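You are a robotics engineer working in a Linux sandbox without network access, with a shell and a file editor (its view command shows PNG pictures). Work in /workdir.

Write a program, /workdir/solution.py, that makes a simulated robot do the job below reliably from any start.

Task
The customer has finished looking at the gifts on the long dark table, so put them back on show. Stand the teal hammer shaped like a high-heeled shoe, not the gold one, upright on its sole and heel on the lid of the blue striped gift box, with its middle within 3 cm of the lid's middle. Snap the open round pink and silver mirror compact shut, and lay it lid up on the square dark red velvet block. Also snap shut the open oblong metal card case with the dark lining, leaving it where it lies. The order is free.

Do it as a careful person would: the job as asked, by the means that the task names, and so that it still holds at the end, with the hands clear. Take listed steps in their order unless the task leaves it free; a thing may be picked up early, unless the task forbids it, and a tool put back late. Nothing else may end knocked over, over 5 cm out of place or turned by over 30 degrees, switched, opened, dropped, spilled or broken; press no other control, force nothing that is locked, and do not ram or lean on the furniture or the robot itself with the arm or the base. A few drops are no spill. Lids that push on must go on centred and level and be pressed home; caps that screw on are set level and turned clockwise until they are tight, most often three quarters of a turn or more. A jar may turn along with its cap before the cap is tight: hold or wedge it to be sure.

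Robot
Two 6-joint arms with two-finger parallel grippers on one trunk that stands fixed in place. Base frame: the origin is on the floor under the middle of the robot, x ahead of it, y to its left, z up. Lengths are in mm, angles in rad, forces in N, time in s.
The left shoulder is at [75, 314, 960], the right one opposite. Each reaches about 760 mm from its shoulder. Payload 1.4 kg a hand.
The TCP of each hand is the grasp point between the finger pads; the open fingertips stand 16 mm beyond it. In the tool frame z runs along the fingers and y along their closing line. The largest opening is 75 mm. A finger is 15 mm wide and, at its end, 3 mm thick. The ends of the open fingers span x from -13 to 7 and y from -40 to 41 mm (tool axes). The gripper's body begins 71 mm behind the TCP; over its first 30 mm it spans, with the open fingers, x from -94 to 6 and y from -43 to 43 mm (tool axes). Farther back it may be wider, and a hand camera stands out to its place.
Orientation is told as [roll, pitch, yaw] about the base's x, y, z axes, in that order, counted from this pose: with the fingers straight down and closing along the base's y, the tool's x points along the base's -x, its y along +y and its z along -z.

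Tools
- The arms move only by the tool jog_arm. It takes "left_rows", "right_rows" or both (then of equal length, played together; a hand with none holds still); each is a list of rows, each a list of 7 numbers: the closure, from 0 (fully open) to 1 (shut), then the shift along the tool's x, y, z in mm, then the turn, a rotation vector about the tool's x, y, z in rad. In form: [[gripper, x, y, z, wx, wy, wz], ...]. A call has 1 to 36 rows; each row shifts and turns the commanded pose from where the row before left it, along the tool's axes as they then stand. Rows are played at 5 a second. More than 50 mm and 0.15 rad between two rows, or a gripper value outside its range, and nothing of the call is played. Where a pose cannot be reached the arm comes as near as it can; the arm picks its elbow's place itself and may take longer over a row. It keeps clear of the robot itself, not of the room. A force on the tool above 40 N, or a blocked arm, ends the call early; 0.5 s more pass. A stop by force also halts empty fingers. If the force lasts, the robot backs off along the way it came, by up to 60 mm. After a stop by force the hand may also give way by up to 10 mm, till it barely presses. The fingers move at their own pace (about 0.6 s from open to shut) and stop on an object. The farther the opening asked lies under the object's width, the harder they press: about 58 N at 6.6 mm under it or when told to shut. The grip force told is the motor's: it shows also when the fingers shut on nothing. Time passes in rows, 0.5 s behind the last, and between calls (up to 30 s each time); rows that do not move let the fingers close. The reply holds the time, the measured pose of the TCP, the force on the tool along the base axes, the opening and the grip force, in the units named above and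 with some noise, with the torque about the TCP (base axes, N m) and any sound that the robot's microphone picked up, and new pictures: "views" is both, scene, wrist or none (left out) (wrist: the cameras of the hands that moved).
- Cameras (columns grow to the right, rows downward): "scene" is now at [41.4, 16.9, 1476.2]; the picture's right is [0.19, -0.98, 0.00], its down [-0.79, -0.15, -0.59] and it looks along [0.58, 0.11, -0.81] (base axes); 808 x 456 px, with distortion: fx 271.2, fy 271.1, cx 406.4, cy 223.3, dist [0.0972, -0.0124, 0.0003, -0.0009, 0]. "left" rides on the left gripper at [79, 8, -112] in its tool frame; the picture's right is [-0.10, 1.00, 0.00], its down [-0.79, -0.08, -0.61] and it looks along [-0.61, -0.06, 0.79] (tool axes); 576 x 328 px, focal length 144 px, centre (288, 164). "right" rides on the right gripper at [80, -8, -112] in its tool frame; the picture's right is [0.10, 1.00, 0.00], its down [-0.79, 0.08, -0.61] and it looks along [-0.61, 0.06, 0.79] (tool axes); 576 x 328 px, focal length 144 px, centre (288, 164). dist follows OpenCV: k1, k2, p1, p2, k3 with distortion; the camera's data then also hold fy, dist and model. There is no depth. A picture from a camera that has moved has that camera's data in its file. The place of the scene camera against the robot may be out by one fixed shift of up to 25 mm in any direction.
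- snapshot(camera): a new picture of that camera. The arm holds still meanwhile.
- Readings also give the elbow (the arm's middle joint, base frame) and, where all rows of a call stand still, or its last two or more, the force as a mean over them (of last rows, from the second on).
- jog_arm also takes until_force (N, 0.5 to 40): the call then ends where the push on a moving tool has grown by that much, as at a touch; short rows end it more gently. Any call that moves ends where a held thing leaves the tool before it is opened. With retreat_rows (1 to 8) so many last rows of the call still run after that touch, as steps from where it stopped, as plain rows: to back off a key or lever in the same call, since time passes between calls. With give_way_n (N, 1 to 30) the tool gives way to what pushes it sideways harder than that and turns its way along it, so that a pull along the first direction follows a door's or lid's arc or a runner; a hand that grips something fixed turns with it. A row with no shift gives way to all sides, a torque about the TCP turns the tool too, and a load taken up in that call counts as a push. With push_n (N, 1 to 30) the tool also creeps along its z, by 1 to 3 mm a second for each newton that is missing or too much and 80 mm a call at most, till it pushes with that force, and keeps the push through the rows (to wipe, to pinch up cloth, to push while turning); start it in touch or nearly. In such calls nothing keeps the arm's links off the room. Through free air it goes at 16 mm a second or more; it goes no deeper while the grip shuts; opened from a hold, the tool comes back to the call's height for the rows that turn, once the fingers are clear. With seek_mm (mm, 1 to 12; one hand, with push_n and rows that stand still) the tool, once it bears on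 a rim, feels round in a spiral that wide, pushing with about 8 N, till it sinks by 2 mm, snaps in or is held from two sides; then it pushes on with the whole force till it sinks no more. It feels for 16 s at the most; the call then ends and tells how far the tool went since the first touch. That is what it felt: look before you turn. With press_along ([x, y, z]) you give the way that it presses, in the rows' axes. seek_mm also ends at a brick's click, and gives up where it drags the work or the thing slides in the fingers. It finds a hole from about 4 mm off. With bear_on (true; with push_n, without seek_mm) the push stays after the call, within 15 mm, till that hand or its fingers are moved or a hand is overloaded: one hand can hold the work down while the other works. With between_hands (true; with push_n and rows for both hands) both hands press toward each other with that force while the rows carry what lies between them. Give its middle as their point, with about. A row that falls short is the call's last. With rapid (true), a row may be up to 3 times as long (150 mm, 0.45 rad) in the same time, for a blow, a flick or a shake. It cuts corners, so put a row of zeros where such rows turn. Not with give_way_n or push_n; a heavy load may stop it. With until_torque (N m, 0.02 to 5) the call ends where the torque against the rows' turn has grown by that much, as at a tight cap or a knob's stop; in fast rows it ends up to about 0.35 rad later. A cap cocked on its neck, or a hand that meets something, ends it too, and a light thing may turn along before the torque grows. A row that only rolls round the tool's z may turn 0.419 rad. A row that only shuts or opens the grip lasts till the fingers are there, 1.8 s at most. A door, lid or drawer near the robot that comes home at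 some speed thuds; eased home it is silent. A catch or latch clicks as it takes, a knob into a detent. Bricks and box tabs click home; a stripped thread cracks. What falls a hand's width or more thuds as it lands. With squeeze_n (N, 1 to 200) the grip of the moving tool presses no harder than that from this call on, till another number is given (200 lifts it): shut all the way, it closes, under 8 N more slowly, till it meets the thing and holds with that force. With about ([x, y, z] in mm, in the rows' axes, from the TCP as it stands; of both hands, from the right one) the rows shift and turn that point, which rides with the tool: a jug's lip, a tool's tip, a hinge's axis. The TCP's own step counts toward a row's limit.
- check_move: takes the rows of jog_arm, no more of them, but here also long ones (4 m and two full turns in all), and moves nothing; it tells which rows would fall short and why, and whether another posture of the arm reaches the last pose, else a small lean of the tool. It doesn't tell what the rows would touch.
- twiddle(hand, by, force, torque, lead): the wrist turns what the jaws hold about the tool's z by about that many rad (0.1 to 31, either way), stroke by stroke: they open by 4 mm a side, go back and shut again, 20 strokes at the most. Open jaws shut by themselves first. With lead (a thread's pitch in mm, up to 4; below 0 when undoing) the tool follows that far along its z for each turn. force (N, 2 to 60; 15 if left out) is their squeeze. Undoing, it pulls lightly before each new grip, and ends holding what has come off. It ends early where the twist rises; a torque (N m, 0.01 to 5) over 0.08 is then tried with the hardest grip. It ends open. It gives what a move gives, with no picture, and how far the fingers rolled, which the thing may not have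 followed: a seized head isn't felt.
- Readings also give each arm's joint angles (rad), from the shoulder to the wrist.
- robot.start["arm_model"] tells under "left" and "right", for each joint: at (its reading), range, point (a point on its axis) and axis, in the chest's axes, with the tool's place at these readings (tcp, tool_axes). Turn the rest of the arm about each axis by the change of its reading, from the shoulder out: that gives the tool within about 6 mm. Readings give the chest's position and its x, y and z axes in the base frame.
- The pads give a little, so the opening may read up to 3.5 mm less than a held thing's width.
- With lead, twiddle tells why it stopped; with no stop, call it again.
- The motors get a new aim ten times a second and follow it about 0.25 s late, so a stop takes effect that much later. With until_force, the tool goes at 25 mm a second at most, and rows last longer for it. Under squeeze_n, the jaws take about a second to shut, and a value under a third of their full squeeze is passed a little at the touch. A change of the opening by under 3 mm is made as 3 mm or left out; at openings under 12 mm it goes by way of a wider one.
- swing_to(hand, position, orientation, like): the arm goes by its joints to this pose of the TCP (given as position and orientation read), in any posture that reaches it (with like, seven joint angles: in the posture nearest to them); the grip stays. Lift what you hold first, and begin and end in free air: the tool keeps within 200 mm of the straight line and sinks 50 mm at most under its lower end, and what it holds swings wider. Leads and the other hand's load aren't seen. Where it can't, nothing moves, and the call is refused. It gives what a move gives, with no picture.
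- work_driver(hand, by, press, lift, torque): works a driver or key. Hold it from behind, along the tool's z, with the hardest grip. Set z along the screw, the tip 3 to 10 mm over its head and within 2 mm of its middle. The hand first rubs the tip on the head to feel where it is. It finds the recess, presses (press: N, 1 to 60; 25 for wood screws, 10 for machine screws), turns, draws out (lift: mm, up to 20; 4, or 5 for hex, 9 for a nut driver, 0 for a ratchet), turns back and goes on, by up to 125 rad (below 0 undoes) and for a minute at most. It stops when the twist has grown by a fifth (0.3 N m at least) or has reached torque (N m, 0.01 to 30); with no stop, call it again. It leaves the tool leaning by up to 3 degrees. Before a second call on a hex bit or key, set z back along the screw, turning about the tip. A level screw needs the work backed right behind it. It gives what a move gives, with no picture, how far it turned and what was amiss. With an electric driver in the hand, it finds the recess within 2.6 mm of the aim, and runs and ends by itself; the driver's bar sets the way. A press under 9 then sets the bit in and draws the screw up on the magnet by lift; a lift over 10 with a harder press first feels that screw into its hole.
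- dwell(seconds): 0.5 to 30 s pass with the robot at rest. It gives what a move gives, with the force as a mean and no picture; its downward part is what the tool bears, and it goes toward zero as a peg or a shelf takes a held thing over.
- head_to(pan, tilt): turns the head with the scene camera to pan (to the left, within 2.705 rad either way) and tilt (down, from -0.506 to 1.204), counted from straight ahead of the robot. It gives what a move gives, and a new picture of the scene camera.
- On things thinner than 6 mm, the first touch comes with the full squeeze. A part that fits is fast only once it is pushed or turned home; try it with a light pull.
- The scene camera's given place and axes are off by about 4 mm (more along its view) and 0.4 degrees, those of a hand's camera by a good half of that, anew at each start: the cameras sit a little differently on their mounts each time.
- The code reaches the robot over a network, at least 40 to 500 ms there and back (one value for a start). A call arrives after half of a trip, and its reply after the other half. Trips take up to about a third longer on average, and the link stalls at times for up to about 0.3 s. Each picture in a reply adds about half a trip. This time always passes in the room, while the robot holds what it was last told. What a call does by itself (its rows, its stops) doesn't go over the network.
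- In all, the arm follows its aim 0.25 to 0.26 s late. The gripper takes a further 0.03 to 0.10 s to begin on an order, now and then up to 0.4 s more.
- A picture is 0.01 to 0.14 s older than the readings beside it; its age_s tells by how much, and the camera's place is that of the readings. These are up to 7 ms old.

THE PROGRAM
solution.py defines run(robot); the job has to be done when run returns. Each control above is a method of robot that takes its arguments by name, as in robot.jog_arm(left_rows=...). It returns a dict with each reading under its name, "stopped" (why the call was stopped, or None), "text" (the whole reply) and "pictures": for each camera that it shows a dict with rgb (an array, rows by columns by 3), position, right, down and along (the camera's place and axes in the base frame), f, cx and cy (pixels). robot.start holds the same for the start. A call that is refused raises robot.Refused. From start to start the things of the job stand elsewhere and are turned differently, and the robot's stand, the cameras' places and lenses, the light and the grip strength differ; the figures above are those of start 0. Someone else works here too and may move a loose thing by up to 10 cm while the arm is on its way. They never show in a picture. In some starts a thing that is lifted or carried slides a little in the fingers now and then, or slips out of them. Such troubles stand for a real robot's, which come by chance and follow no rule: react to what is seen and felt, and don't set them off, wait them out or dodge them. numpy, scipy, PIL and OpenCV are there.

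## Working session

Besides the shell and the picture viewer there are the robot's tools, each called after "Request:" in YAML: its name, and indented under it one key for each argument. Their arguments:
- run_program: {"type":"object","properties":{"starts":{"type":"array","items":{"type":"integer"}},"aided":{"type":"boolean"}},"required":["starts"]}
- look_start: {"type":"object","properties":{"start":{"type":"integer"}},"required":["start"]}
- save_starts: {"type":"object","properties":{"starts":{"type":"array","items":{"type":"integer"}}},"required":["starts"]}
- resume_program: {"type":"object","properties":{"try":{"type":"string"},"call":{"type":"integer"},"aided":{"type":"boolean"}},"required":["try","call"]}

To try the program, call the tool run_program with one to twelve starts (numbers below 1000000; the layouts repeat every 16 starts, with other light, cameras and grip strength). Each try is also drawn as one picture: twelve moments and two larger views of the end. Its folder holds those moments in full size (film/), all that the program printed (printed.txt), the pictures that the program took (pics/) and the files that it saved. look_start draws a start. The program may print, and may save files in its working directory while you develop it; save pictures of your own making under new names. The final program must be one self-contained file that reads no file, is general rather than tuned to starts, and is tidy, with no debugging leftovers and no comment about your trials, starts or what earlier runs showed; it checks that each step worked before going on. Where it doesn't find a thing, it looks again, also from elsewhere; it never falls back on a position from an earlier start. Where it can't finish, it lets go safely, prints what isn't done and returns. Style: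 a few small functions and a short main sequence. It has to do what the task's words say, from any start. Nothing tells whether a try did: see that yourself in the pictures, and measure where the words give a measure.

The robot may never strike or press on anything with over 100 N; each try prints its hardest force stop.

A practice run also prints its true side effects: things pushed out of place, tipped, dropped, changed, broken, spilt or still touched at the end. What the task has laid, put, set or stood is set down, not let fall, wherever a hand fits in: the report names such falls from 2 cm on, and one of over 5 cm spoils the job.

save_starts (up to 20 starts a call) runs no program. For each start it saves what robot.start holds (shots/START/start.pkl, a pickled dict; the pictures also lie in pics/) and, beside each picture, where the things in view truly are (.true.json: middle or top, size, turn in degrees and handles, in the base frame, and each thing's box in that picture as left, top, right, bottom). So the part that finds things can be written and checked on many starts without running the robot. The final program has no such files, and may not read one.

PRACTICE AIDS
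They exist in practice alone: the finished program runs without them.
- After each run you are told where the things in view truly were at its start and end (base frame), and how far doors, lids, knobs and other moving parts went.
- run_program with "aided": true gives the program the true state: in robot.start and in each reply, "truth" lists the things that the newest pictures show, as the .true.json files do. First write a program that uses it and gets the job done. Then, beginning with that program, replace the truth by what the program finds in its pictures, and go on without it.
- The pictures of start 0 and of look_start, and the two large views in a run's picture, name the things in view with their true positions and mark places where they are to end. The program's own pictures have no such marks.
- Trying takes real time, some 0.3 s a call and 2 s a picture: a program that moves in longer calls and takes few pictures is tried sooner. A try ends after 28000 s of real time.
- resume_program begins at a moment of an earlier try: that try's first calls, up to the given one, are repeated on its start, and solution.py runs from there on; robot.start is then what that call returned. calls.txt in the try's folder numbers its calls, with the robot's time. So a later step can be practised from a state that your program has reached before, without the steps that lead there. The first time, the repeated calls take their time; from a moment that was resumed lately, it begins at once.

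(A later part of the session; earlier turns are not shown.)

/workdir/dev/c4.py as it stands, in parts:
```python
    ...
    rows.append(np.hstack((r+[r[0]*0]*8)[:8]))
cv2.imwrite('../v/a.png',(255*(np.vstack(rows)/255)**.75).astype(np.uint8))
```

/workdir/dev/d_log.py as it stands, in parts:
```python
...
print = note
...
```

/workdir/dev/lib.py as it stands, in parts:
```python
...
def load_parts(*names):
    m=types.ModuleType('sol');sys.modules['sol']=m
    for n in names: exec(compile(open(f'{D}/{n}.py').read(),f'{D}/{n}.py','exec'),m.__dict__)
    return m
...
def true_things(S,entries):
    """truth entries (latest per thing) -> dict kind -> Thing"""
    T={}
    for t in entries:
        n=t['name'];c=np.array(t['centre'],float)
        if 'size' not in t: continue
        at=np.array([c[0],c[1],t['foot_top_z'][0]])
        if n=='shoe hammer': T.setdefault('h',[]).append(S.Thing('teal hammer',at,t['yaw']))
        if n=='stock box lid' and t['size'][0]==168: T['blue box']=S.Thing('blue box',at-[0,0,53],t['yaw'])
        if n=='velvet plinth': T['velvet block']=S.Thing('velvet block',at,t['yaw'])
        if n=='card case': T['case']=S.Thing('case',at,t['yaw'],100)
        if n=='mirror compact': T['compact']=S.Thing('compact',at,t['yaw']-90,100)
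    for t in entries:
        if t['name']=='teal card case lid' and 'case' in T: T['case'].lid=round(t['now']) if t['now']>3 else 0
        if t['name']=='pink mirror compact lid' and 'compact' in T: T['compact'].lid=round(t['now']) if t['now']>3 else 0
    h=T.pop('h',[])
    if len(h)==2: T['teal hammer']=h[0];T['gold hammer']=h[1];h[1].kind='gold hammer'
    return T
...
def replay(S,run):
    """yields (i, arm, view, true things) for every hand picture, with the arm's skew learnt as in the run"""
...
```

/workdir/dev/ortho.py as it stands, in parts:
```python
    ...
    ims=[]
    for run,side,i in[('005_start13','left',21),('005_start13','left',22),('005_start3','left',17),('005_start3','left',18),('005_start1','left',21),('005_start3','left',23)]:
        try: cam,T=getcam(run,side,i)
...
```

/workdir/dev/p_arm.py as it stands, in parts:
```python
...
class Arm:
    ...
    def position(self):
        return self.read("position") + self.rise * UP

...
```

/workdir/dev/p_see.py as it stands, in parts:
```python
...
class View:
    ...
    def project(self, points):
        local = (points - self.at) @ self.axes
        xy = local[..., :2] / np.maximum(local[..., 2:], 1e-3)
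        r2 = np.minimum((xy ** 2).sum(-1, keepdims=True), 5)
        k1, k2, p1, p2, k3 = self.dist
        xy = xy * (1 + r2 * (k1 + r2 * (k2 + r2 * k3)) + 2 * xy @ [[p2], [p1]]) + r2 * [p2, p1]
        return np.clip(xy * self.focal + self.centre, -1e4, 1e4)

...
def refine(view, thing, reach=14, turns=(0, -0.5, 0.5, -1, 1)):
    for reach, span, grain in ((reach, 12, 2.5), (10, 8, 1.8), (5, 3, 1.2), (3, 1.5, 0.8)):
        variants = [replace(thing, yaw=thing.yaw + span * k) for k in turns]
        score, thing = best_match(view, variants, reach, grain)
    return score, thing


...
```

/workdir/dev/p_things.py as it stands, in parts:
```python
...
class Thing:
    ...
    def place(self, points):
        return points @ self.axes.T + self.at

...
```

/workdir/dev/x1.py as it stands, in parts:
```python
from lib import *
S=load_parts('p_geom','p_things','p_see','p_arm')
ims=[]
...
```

View /workdir/v/a.png

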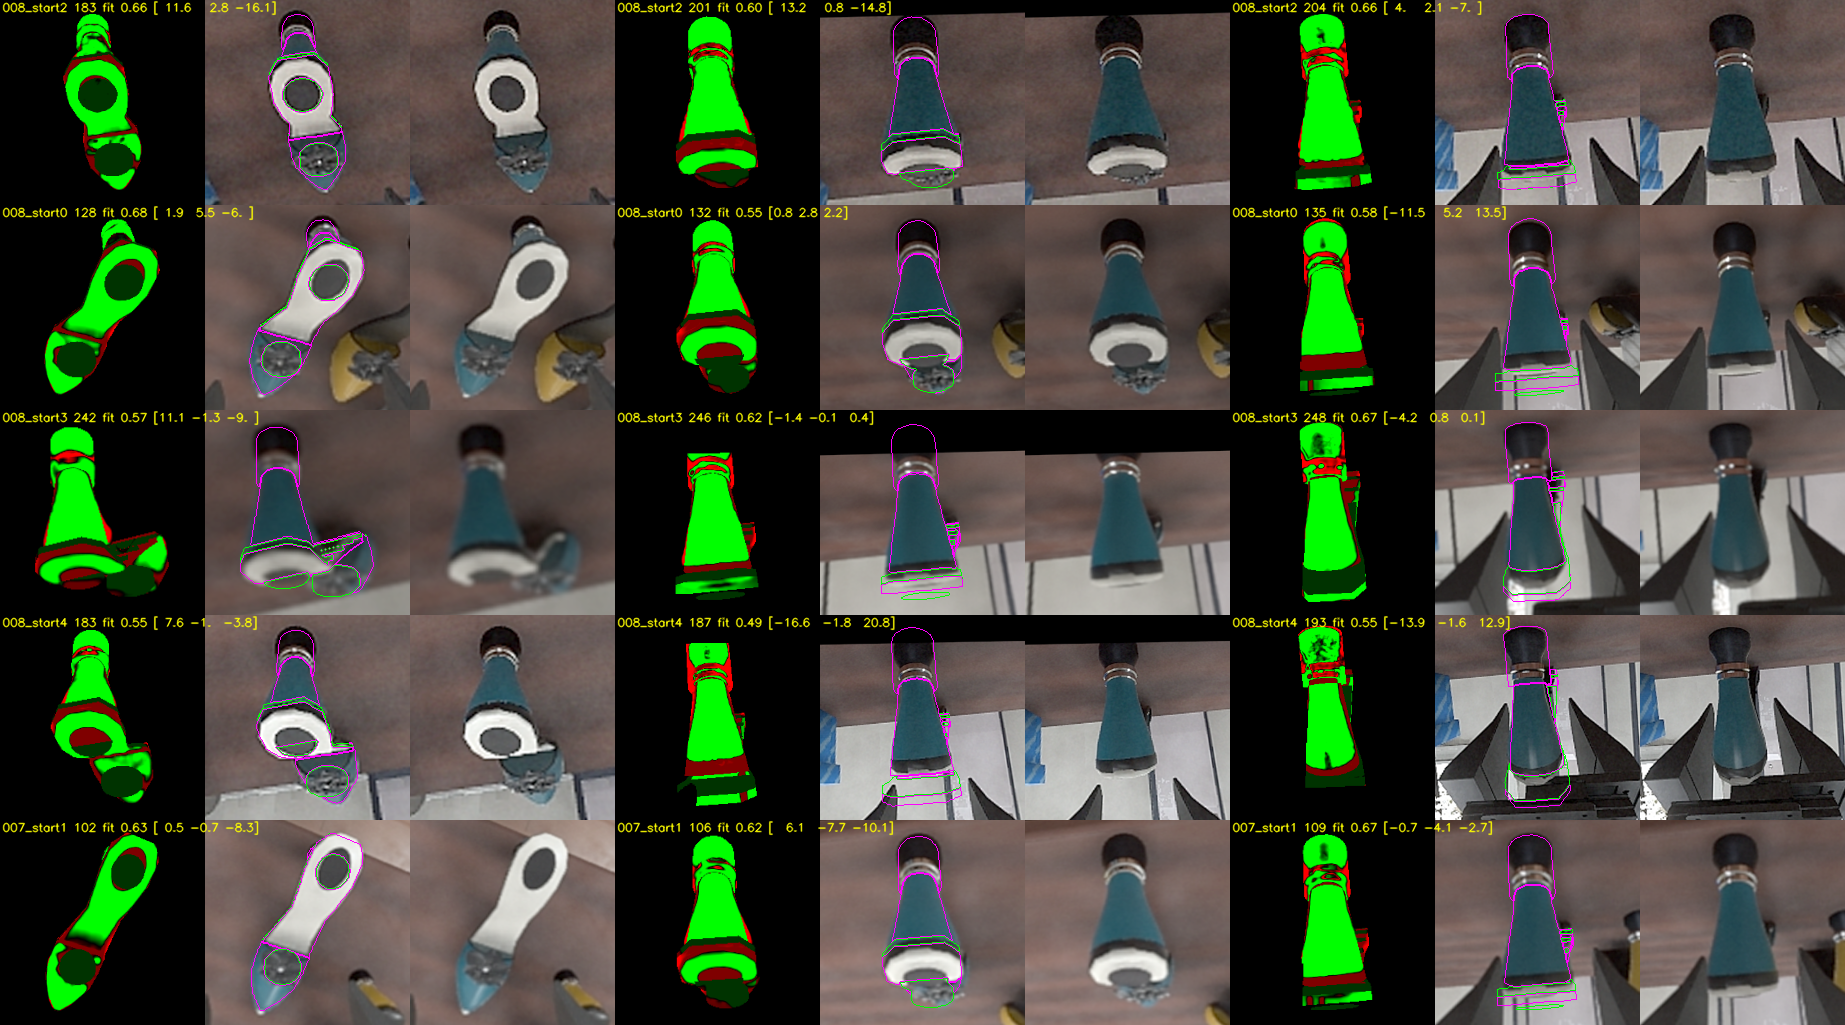

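```bash
cd /workdir/dev; cat > x2.py <<'E'
from lib import *
S=load_parts('p_geom','p_things','p_see','p_arm')
def rect(v,t,o,a,b,ra,rb,sc=4):
    A,B=np.meshgrid(np.arange(*ra,1/sc),np.arange(rb[1],rb[0],-1/sc))
    P=t.place(np.array(o)+A[...,None]*a+B[...,None]*b)
    im=cv2.remap(v.rgb,v.project(P).astype(np.float32),None,cv2.INTER_CUBIC)[...,::-1];im=(255*(im/255)**.6).astype(np.uint8).copy()
    for x in range(-100,101,10):
        for z in range(-100,101,10):
            u=(int((x-ra[0])*sc),int((rb[1]-z)*sc));cv2.circle(im,u,1,(0,0,255) if x==0 or z==0 else (0,255,255),-1)
        if x%20==0: cv2.putText(im,str(x),(int((x-ra[0])*sc)-8,im.shape[0]-3),0,.35,(0,255,255));cv2.putText(im,str(x),(0,int((rb[1]-x)*sc)+3),0,.35,(0,255,255))
    return im
X,Y,Z=np.eye(3);ims=[]
for i,arm,v,T in replay(S,'007_start1'):
    if i==109: t=T['teal hammer'];t.at=t.at+[-1,-4,-1];ims.append(rect(v,t,[-68,0,0],Y,Z,(-30,30),(-15,90)))
    if i==102: t=S.refine(v,T['teal hammer'])[1];top=rect(v,t,[0,0,74],X,Y,(-100,-20),(-52.5,52.5))
for i,arm,v,T in replay(S,'008_start2'):
    if i==204: t=T['teal hammer'];t.at=t.at+[3,2,-6];ims.append(rect(v,t,[-68,0,0],Y,Z,(-30,30),(-15,90)))
ims.append(top);side=[]
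for run in('005_start2','005_start13','005_start4','005_start10','005_start3','005_start7'):
  for i,arm,v,T in replay(S,run):
    t=T['teal hammer'];d=(v.at-t.at)
    if abs(d[0])<70 and abs(d[1])>1.5*d[2]*.7 and np.linalg.norm(d)<420 and (abs(v.project(t.at+[0,0,40])-[288,130])<[230,100]).all():
        f=S.refine(v,t,25)[1]
        if f.fit>.4: print(run,i,d.round(),f.fit,f.at-t.at);side.append(rect(v,f,[0,0,0],X,Z,(-100,100),(-15,90)))
for i,arm,v,T in replay(S,'008_start5'):
    if i==77:
        t=S.replace(T['compact'],yaw=40.);t.at=np.r_[arm.position[:2]+[5,4],arm.position[2]-12];ims.append(rect(v,t,[0,0,0],Y,Z,(-50,50),(-45,60)))
for i,arm,v,T in replay(S,'008_start3'):
    if i==167:
        t=S.replace(T['compact'],yaw=-9.);t.at=np.r_[arm.position[:2]+[6,-1],arm.position[2]-12];ims.append(rect(v,t,[0,0,0],Y,Z,(-50,50),(-45,60)))
rows=[np.hstack(ims),np.hstack(side[:2])]
cv2.imwrite('../v/a.png',np.vstack(rows))
E
python3 x2.py
```

```text
Traceback (most recent call last):
  File "/workdir/dev/x2.py", line 31, in <module>
    rows=[np.hstack(ims),np.hstack(side[:2])]
                         ~~~~~~~~~^^^^^^^^^^
ValueError: need at least one array to concatenate
```

View /workdir/v/a.png

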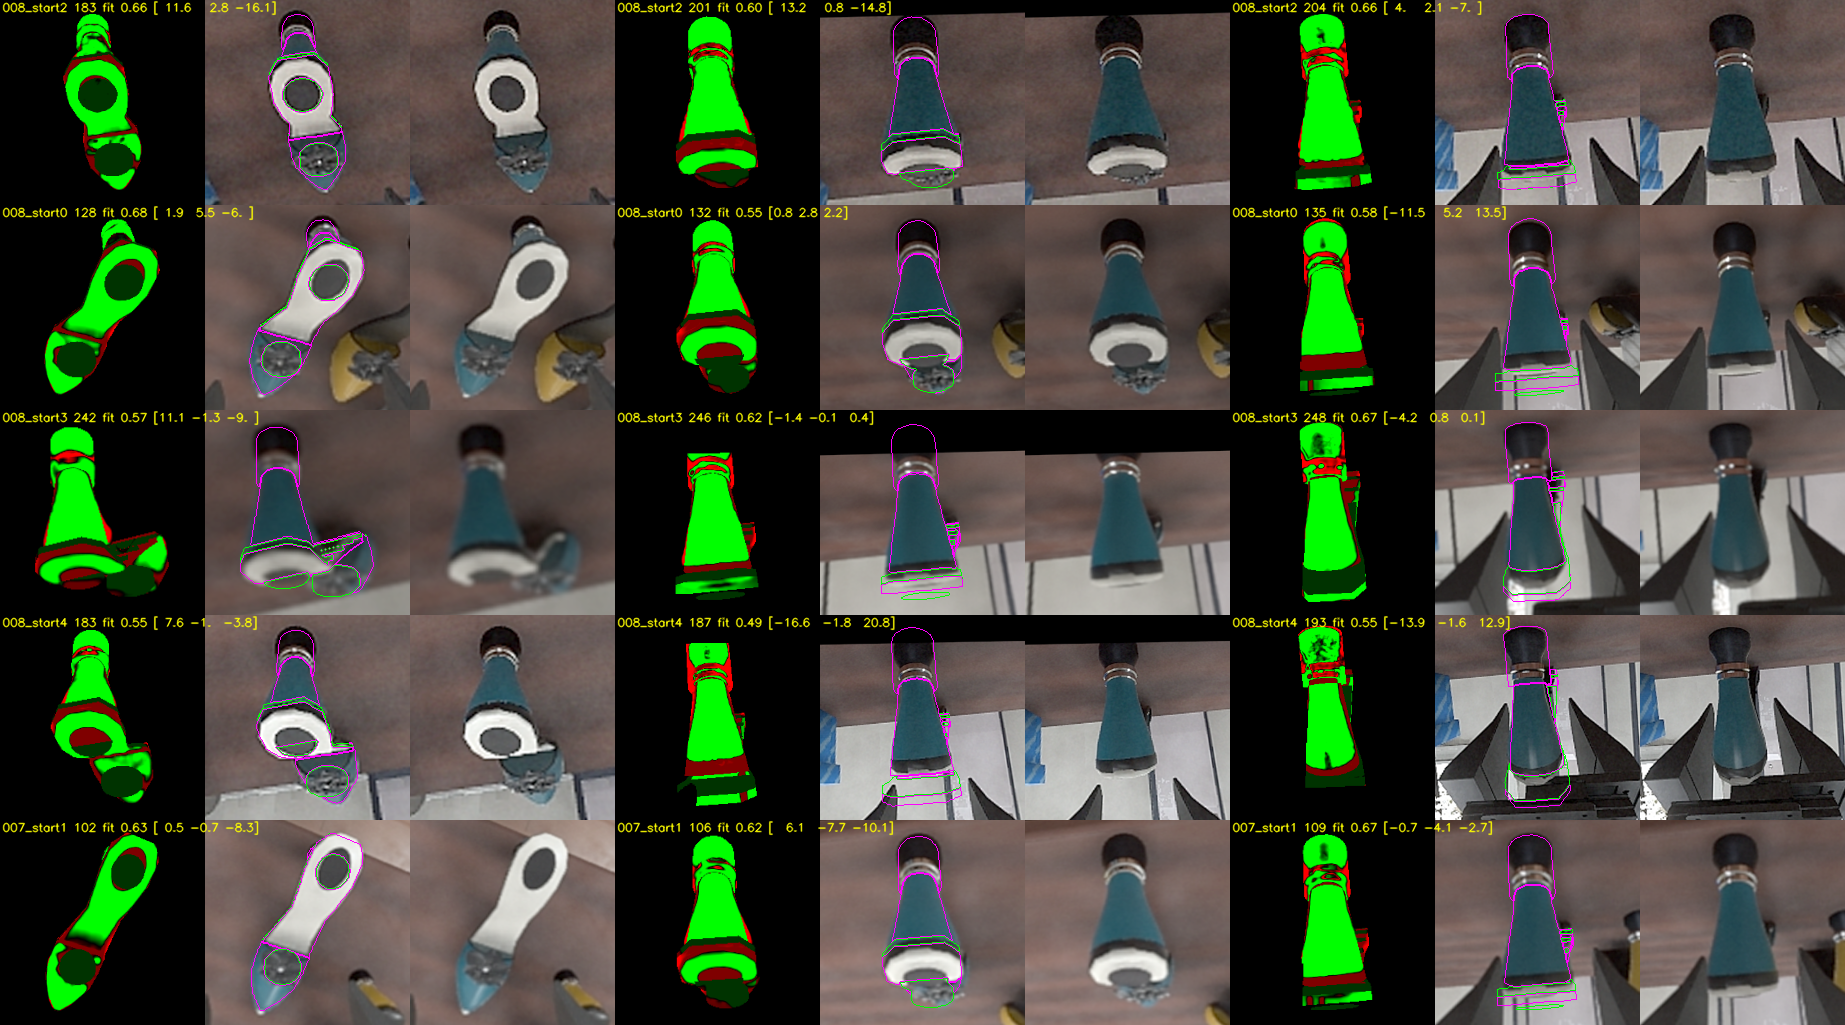

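```bash
cd /workdir/dev && ls && cat p_geom.py p_things.py
```

```text
c1.py
c2.py
c3.py
c4.py
calib.pkl
calib.py
calib2.py
cam.py
cams003.pkl
colstat.py
d_log.py
data.py
dv.sh
e1.py
e2.py
e3.py
exp_base.py
hm.py
kin.py
lib.py
mk.sh
mont.py
ortho.py
ortho2.py
ov.py
p_arm.py
p_geom.py
p_see.py
p_task.py
p_things.py
reach.py
t_hand.py
t_head.py
t_tab.py
vp.py
w.py
w2.py
x1.py
x2.py
z.py
"""Put the gifts back on show: shut the card case and the compact, stand the teal
shoe hammer on the blue gift box and lay the compact on the velvet block.

Things are found by matching small solid models against colour maps, first in the head
camera and then from close by in a hand camera.  Lengths are in mm, angles in degrees
unless they are called rad.
"""
from dataclasses import dataclass, replace
from itertools import product

import cv2
import numpy as np
from scipy.spatial.transform import Rotation

UP = np.array([0.0, 0.0, 1.0])
FINGERS_DOWN = np.diag([-1.0, 1.0, -1.0])
TABLE_TOP = 760.0       # the table's height; each arm refines it by touch
WORK_DISTANCE = 570.0   # this far ahead of the robot there is table
HALO = 7.0              # width of the band round a model that must not look like it
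FINGERTIP = 16.0        # how far the fingertips stand beyond the TCP
FULL_OPENING = 75.0


# ---------------------------------------------------------------- geometry

def turn(rotvec):
    return Rotation.from_rotvec(rotvec).as_matrix()


def rotvec_of(matrix):
    return Rotation.from_matrix(matrix).as_rotvec()


def about_z(angle):
    return turn(np.radians(angle) * UP)


def unit(v):
    return v / np.linalg.norm(v, axis=-1, keepdims=True)


def tool_axes(heading, tilt):
    """Fingers leaning by tilt from straight down toward heading, and closing level."""
    return about_z(heading) @ turn([0, -np.radians(tilt), 0]) @ FINGERS_DOWN


def block(xs, ys, zs):
    return np.array(list(product(xs, ys, zs)), float)


def disc(x, radius, *heights):
    a = np.linspace(0, 2 * np.pi, 24, endpoint=False)
    return np.vstack([np.c_[x + radius * np.cos(a), radius * np.sin(a), np.full(24, z)] for z in heights])


def ramp(value, zero, one):
    return np.clip((value - zero) / (one - zero), 0, 1)


# ---------------------------------------------------------------- the things
# A model is a list of convex parts, (colour, corner points).  Its origin is the middle of
# its footprint; x runs from heel to toe, or from the hinge to the catch.

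SOLE = [(-84, 75, 9), (-76, 74, 15), (-60, 72, 16), (-45, 65, 14), (-30, 54, 13),
        (-15, 40, 16), (0, 27, 19), (15, 15, 22), (30, 7, 23)]   # x, top, half width
TOE = [(14, 8, 30, 22), (32, 1, 31, 23), (50, 0, 27, 22), (70, 1, 20, 14), (84, 6, 14, 3)]
HINGES = {"compact": np.array([-27.0, 0, 7]), "case": np.array([-34.0, 0, 10])}
LID_OPEN = 100.0
LID_THICKNESS = 6.0
BOX_HEIGHT = 73.0
BLOCK_HEIGHT = 30.0


def shoe_parts(colour, insole):
    def strip(a, b, low, high):
        return np.vstack([block([x], [-w, w], [z + low, z + high]) for x, z, w in (a, b)])
    toe = [np.vstack([block([x], [-w, w], [low, (low + high) / 2]), block([x], [-w / 2, w / 2], [high])])
           for x, low, high, w in TOE]
    return ([(insole, strip(a, b, -3, 0)) for a, b in zip(SOLE, SOLE[1:])]
            + [("other", strip(a, b, -6, -3)) for a, b in zip(SOLE, SOLE[1:])]
            + [(colour, np.vstack(pair)) for pair in zip(toe, toe[1:])]
            + [("other", disc(-64, 10, 75)), ("other", disc(24, 15, 31, 37)), ("metal", disc(-68, 10.5, 0, 24)),
               (colour, np.vstack([disc(-68, 8, 24), disc(-66, 14, 64)]))])


def lid_parts(kind, angle, parts):
    swing = turn([0, -np.radians(angle), 0])
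    return [(colour, points @ swing.T + HINGES[kind]) for colour, points in parts]


def compact_parts(angle):
    lid = [("mirror", disc(27, 27, 0, 4)), ("mirror" if angle else "bright", disc(27, 26, 4, 6.5)),
           ("metal", block([54, 59], [-6, 6], [-1, 3]))]
    return [("metal", disc(0, 27, 0, 6))] + lid_parts("compact", angle, lid)


def case_parts(angle):
    lid = [("other", block([0, 65], [-47, 47], [0, 3])), ("bright", block([0, 65], [-47, 47], [3, 6])),
           ("metal", block([65, 68], [-47, 47], [0, 6]))]
    return ([("metal", block([-34, 34], [-47, 47], [0, 10])), ("lining", block([-30, 30], [-43, 43], [9, 10]))]
            + lid_parts("case", angle, lid))


def box_parts(colour):
    return [(colour, block([-80, 80], [-55, 55], [0, 53])), (colour, block([-84, 84], [-59, 59], [53, BOX_HEIGHT]))]


MODELS = {
    "teal hammer": lambda _: shoe_parts("teal", "white"),
    "gold hammer": lambda _: shoe_parts("gold", "other"),
    "blue box": lambda _: box_parts("blue"),
    "white box": lambda _: box_parts("white"),
    "velvet block": lambda _: [("dark", block([-50, 50], [-50, 50], [0, BLOCK_HEIGHT])),
                               ("velvet", block([-49, 49], [-49, 49], [BLOCK_HEIGHT]))],
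    "compact": compact_parts,
    "case": case_parts,
}
KEY_COLOUR = {"teal hammer": "teal", "gold hammer": "gold", "blue box": "blue", "white box": "white",
              "velvet block": "velvet", "compact": "metal", "case": "metal"}
LIDS = {"case": (0.0, 50.0, LID_OPEN), "compact": (0.0, 50.0, LID_OPEN)}
SYMMETRY = {"blue box": 180, "white box": 180, "velvet block": 90}


@dataclass
class Thing:
    kind: str
    at: np.ndarray
    yaw: float = 0.0
    lid: float = 0.0
    fit: float = 0.0      # how well the picture bore the model out, 1 at best
    shown: float = 0.0    # the share of it that was in sight
    close: bool = False   # whether it has been looked at from close by

    @property
    def axes(self):
        return about_z(self.yaw)

    def place(self, points):
        return points @ self.axes.T + self.at

    def parts(self):
        return MODELS[self.kind](self.lid)

    def bounds(self):
        points = np.vstack([points for _, points in self.parts()])
        return points.min(0), points.max(0)

    def distance(self, points):
        """Distance of the points from the boxes round the parts."""
        local = (points - self.at) @ self.axes
        return np.min([np.linalg.norm(local - np.clip(local, p.min(0), p.max(0)), axis=-1)
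                       for _, p in self.parts()], 0)
```

```bash
cd /workdir/dev && cat p_see.py
```

```text
# ---------------------------------------------------------------- seeing

class View:
    """A picture and its camera.  Solids that hide part of it can be masked out."""

    def __init__(self, picture, table=None):
        self.rgb, self.table = picture["rgb"], table
        self.at = np.array(picture["position"], float)
        self.axes = np.array([picture["right"], picture["down"], picture["along"]], float).T
        self.focal = np.array([picture["f"], picture.get("fy", picture["f"])])
        self.centre = np.array([picture["cx"], picture["cy"]]) - 0.5
        self.dist = np.array(picture.get("dist", np.zeros(5)), float)
        self.free = np.ones(self.rgb.shape[:2], np.uint8)
        log = np.log(cv2.GaussianBlur(self.rgb.astype(np.float32), (0, 0), 0.7) + 8)
        self.colour = np.dstack([log.mean(2), log[..., 0] - log[..., 1], log[..., 2] - log[..., 1]])

    def project(self, points):
        local = (points - self.at) @ self.axes
        xy = local[..., :2] / np.maximum(local[..., 2:], 1e-3)
        r2 = np.minimum((xy ** 2).sum(-1, keepdims=True), 5)
        k1, k2, p1, p2, k3 = self.dist
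        xy = xy * (1 + r2 * (k1 + r2 * (k2 + r2 * k3)) + 2 * xy @ [[p2], [p1]]) + r2 * [p2, p1]
        return np.clip(xy * self.focal + self.centre, -1e4, 1e4)

    def rays(self, pixels):
        xy = cv2.undistortPoints(((pixels - self.centre) / self.focal)[:, None], np.eye(3), self.dist)
        return unit(np.c_[xy[:, 0], np.ones(len(xy))] @ self.axes.T)

    def mask(self, solids, margin=3):
        for points in solids:
            outline = cv2.convexHull(np.int32(self.project(points)))
            cv2.fillConvexPoly(self.free, outline, 0)
            cv2.polylines(self.free, [outline], True, 0, 2 * margin)

    def sample(self, points):
        """Colours at a grid of points, and which of the points can be seen."""
        pixels = self.project(points).astype(np.float32)
        return (cv2.remap(self.colour, pixels, None, cv2.INTER_LINEAR, borderMode=cv2.BORDER_REPLICATE),
                cv2.remap(self.free, pixels, None, cv2.INTER_NEAREST) > 0)

    def edges(self):
        """The planes through the camera and each straight edge, and the edges' lengths."""
        grey = 255 * (cv2.cvtColor(self.rgb, cv2.COLOR_RGB2GRAY) / 255) ** 0.6
        ends = cv2.createLineSegmentDetector().detect(grey.astype(np.uint8))[0].reshape(-1, 2, 2).astype(float)
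        length = np.linalg.norm(ends[:, 0] - ends[:, 1], axis=1)
        columns, rows = np.int32(ends.mean(1)).T
        keep = (length > 14) & (self.free[rows, columns] > 0)
        return unit(np.cross(self.rays(ends[keep, 0]), self.rays(ends[keep, 1]))), length[keep]


def alignment(normals, length, frames):
    """How much edge length runs along the axes of each of the frames."""
    off = np.abs(normals @ frames).min(-1)
    return (np.exp(-0.5 * (off / 0.012) ** 2) * length).sum(-1)


class Table:
    """The table top, as a band across the room, found in a head picture."""

    def __init__(self, view):
        frames = turn(np.outer(np.radians(np.arange(-45, 45, 0.2)), UP))
        self.axes = frames[alignment(*view.edges(), frames).argmax()]
        depths = np.arange(150.0, 1000.0, 3)
        profile = np.median(view.sample(self.grid(depths, np.linspace(-450, 450, 90)))[0], 0)
        self.usual = np.median(profile[abs(depths - WORK_DISTANCE) < 100], 0)
        edge = (abs(profile - self.usual) > [0.3, 0.09, 0.09]).any(1)
        self.near = depths[edge & (depths < WORK_DISTANCE)].max(initial=depths[0])
        self.far = depths[edge & (depths > WORK_DISTANCE)].min(initial=depths[-1])
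        self.middle = self.axes @ [(self.near + self.far) / 2, 0, TABLE_TOP]

    def grid(self, depths, widths):
        return np.dstack(np.broadcast_arrays(depths, widths[:, None], TABLE_TOP)) @ self.axes.T

    def bears(self, points):
        return abs((points - self.middle) @ self.axes[:, 0]) < (self.far - self.near) / 2

    def colour(self, view, near):
        """The colour of the top as it looks near a place."""
        colour, seen = view.sample(self.grid(np.linspace(self.near + 25, self.far - 25, 40),
                                             near @ self.axes[:, 1] + np.linspace(-250, 250, 60)))
        seen &= (abs(colour - self.usual) < [0.9, 0.2, 0.17]).all(2)
        return np.median(colour[seen], 0) if seen.sum() > 20 else self.usual


def camera_skew(view, room):
    """The small turn of a camera that lines the edges in its picture up with the room."""
    normals, length = view.edges()
    steps = np.radians(np.arange(-9.0, 9.1))
    turns = turn(block(steps, steps, steps))
    skew = turns[alignment(normals, length, turns.transpose(0, 2, 1) @ room).argmax()]
    noise = np.hypot(0.002, 1.3 * length ** -1.5)
    for slack in (0.01, 0.006, 0.003, 0, 0):
        turned = normals @ skew.T
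        along = room.T[np.abs(turned @ room).argmin(1)]
        off, variance = (turned * along).sum(1), noise ** 2 + slack ** 2
        slope = np.cross(turned, along)
        weighted = slope.T / variance / (1 + off ** 2 / variance / 2) ** 2
        skew = turn(-np.linalg.solve(weighted @ slope + 100 * np.eye(3), weighted @ off)) @ skew
    return rotvec_of(skew)


WEAK_COLOURS = {"mirror": 0.6, "other": 0.2, "dark": 0.3}     # the most that they can count


def evidence(colour):
    """For each model colour, a map from -1 (speaks against it) to 1 (shows it).

    The colours come as lightness, redness and blueness, counted from the table's.
    """
    light, red, blue = colour.transpose(2, 0, 1)
    odd = np.maximum.reduce([ramp(light, 0.2, 0.5), ramp(light, -0.5, -0.9), ramp(red, -0.07, -0.17),
                             ramp(red, 0.1, 0.25), ramp(abs(blue), 0.05, 0.13)])
    plain = ramp(red, -0.5, -0.35) * ramp(red, 0.1, 0) * ramp(abs(blue), 0.25, 0.15)
    cold = ramp(red, -0.3, -0.48)
    greenish = ramp(blue + 0.35 * red, 0.04, -0.02)
    shows = {
        "metal": np.maximum(odd * plain, ramp(light, -0.7, -1.1)),
        "bright": ramp(light, 0.15, 0.45) * (1 - cold),
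        "white": ramp(light, 0.45, 0.85) * plain,
        "teal": cold * greenish * ramp(blue, -0.1, 0),
        "blue": cold * (1 - greenish) * ramp(light, -0.5, -0.1),
        "gold": ramp(blue, -0.2, -0.35) * ramp(red, -0.17, -0.1) * ramp(light, -0.2, 0.1),
        "lining": ramp(blue, 0.06, 0.14) * ramp(red, 0, -0.06) * (1 - cold) * ramp(light, 0.7, 0.4),
        "velvet": ramp(blue, 0.04, 0.1) * ramp(red, -0.14, -0.06),
    }
    maps = {name: 2 * value - 1 + 0.5 * odd * (1 - value) for name, value in shows.items()}
    maps["mirror"] = odd * (1 - 0.7 * cold) - 0.4
    maps["other"] = 0.6 * odd - 0.4
    maps["dark"] = 0.6 * ramp(light, -0.1, -0.45) - 0.3 - 0.5 * shows["velvet"]
    return maps


class Patch:
    """What a pinhole camera at the view's place would see looking straight at a thing."""

    def __init__(self, view, thing, reach, grain, afloat=False):
        low, high = thing.bounds()
        self.eye, self.middle = view.at, thing.at + UP * high[2] / 2
        along = self.middle - self.eye
        right = unit(np.cross(along, view.axes[:, 1]))
        self.axes = np.column_stack([right, np.cross(unit(along), right), unit(along)])
        self.focal = np.linalg.norm(along) / grain
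        self.half = int((np.linalg.norm(np.maximum(high, -low) * [1, 1, 0.5]) * 1.25 + HALO) / grain)
        self.reach = int(np.ceil(reach / grain))
        self.halo = np.ones((2 * int(np.ceil(HALO / grain)) + 1,) * 2, np.uint8)
        steps = np.arange(-self.half - self.reach, self.half + self.reach + 1)
        colour, self.seen = view.sample(self.eye + self.ray(np.dstack(np.meshgrid(steps, steps))))
        colour -= view.table.colour(view, thing.at)
        bare = self.seen & (abs(colour) < [0.4, 0.15, 0.1]).all(2)
        if bare.mean() > 0.1:
            colour -= np.median(colour[bare], 0)
        self.maps = {name: np.float32(value * self.seen) for name, value in evidence(colour).items()}
        rays = self.ray(np.dstack(np.meshgrid(*[np.arange(-self.reach, self.reach + 1)] * 2)))
        self.shifts = rays * (grain if afloat else along[2] / np.minimum(rays[..., 2:], -1e-3)) - along
        self.barred = (np.linalg.norm(self.shifts, axis=2) > reach) | ~view.table.bears(thing.at + self.shifts)

    def ray(self, offset):
        return offset @ self.axes[:, :2].T + self.focal * self.axes[:, 2]

    def draw(self, thing):
        """One silhouette for each colour of the model."""
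        parts = [(colour, (thing.place(points) - self.eye) @ self.axes) for colour, points in thing.parts()]
        colours = sorted({colour for colour, _ in parts})
        canvas = np.zeros((2 * self.half + 1,) * 2, np.uint8)
        for colour, points in sorted(parts, key=lambda part: -np.linalg.norm(part[1].mean(0))):
            pixels = self.focal * points[:, :2] / np.maximum(points[:, 2:], 10) + self.half
            cv2.fillConvexPoly(canvas, cv2.convexHull(np.int32(16 * pixels)), colours.index(colour) + 1, shift=4)
        return {colour: np.float32(canvas == i + 1) for i, colour in enumerate(colours)}

    def match(self, thing):
        """Slide the thing to where it explains most; gives that amount and the thing there."""
        shapes = self.draw(thing)
        whole = sum(shapes.values())
        halo = cv2.dilate(whole, self.halo) - whole
        spill = np.maximum(self.maps[KEY_COLOUR[thing.kind]], 0)
        score = sum(cv2.matchTemplate(self.maps[colour], shape, cv2.TM_CCORR) for colour, shape in shapes.items())
        score -= cv2.matchTemplate(spill, halo, cv2.TM_CCORR)
        score[self.barred] -= 1e4
        best = np.unravel_index(score.argmax(), score.shape)
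        worth = sum(shape * WEAK_COLOURS.get(colour, 1) for colour, shape in shapes.items()) + 1e-6
        shown = (worth * self.seen[best[0]:, best[1]:][:len(worth), :len(worth)]).sum()
        return score[best], replace(thing, at=thing.at + self.shifts[best].round(6),
                                    fit=score[best] / max(shown, 0.5 * worth.sum()), shown=shown / worth.sum())


def best_match(view, variants, reach, grain, afloat=False):
    patch = Patch(view, variants[0], reach, grain, afloat)
    if patch.barred.all() or patch.maps[KEY_COLOUR[variants[0].kind]].max() < 0.3:
        variants = variants[:1]
    return max((patch.match(variant) for variant in variants), key=lambda found: found[0])


def refine(view, thing, reach=14, turns=(0, -0.5, 0.5, -1, 1)):
    for reach, span, grain in ((reach, 12, 2.5), (10, 8, 1.8), (5, 3, 1.2), (3, 1.5, 0.8)):
        variants = [replace(thing, yaw=thing.yaw + span * k) for k in turns]
        score, thing = best_match(view, variants, reach, grain)
    return score, thing


def refine_afloat(view, thing):
    """Place a thing that is seen from close by without taking its height as known."""
    for reach, span, grain in ((25, 14, 2.0), (6, 7, 1.2), (3, 3, 0.7), (2, 1.5, 0.5)):
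        ray = unit(thing.at + UP * thing.bounds()[1] / 2 - view.at)
        variants = [replace(thing, at=thing.at + ray * span * k) for k in (0, -0.5, 0.5, -1, 1)]
        thing = best_match(view, variants, reach, grain, afloat=True)[1]
    return thing


def search(view, guess, reach):
    """The best match for a thing within reach (x, y) of a guess, at any yaw."""
    tile = np.linalg.norm(guess.at - view.at) / 12
    xs, ys = (2 * tile * (np.arange(n) - (n - 1) / 2) for n in np.ceil(np.broadcast_to(reach, 2) / tile))
    yaws = np.arange(0, SYMMETRY.get(guess.kind, 360), 15.0)
    found = [best_match(view, [replace(guess, at=guess.at + shift, yaw=guess.yaw + yaw, lid=lid)
                               for yaw in yaws for lid in LIDS.get(guess.kind, [0])], 1.5 * tile, 3.5)
             for shift in block(xs, ys, [0])]
    found = [refine(view, thing) for _, thing in sorted(found, key=lambda f: -f[0])[:3]]
    return max(found, key=lambda f: f[0])[1]
```

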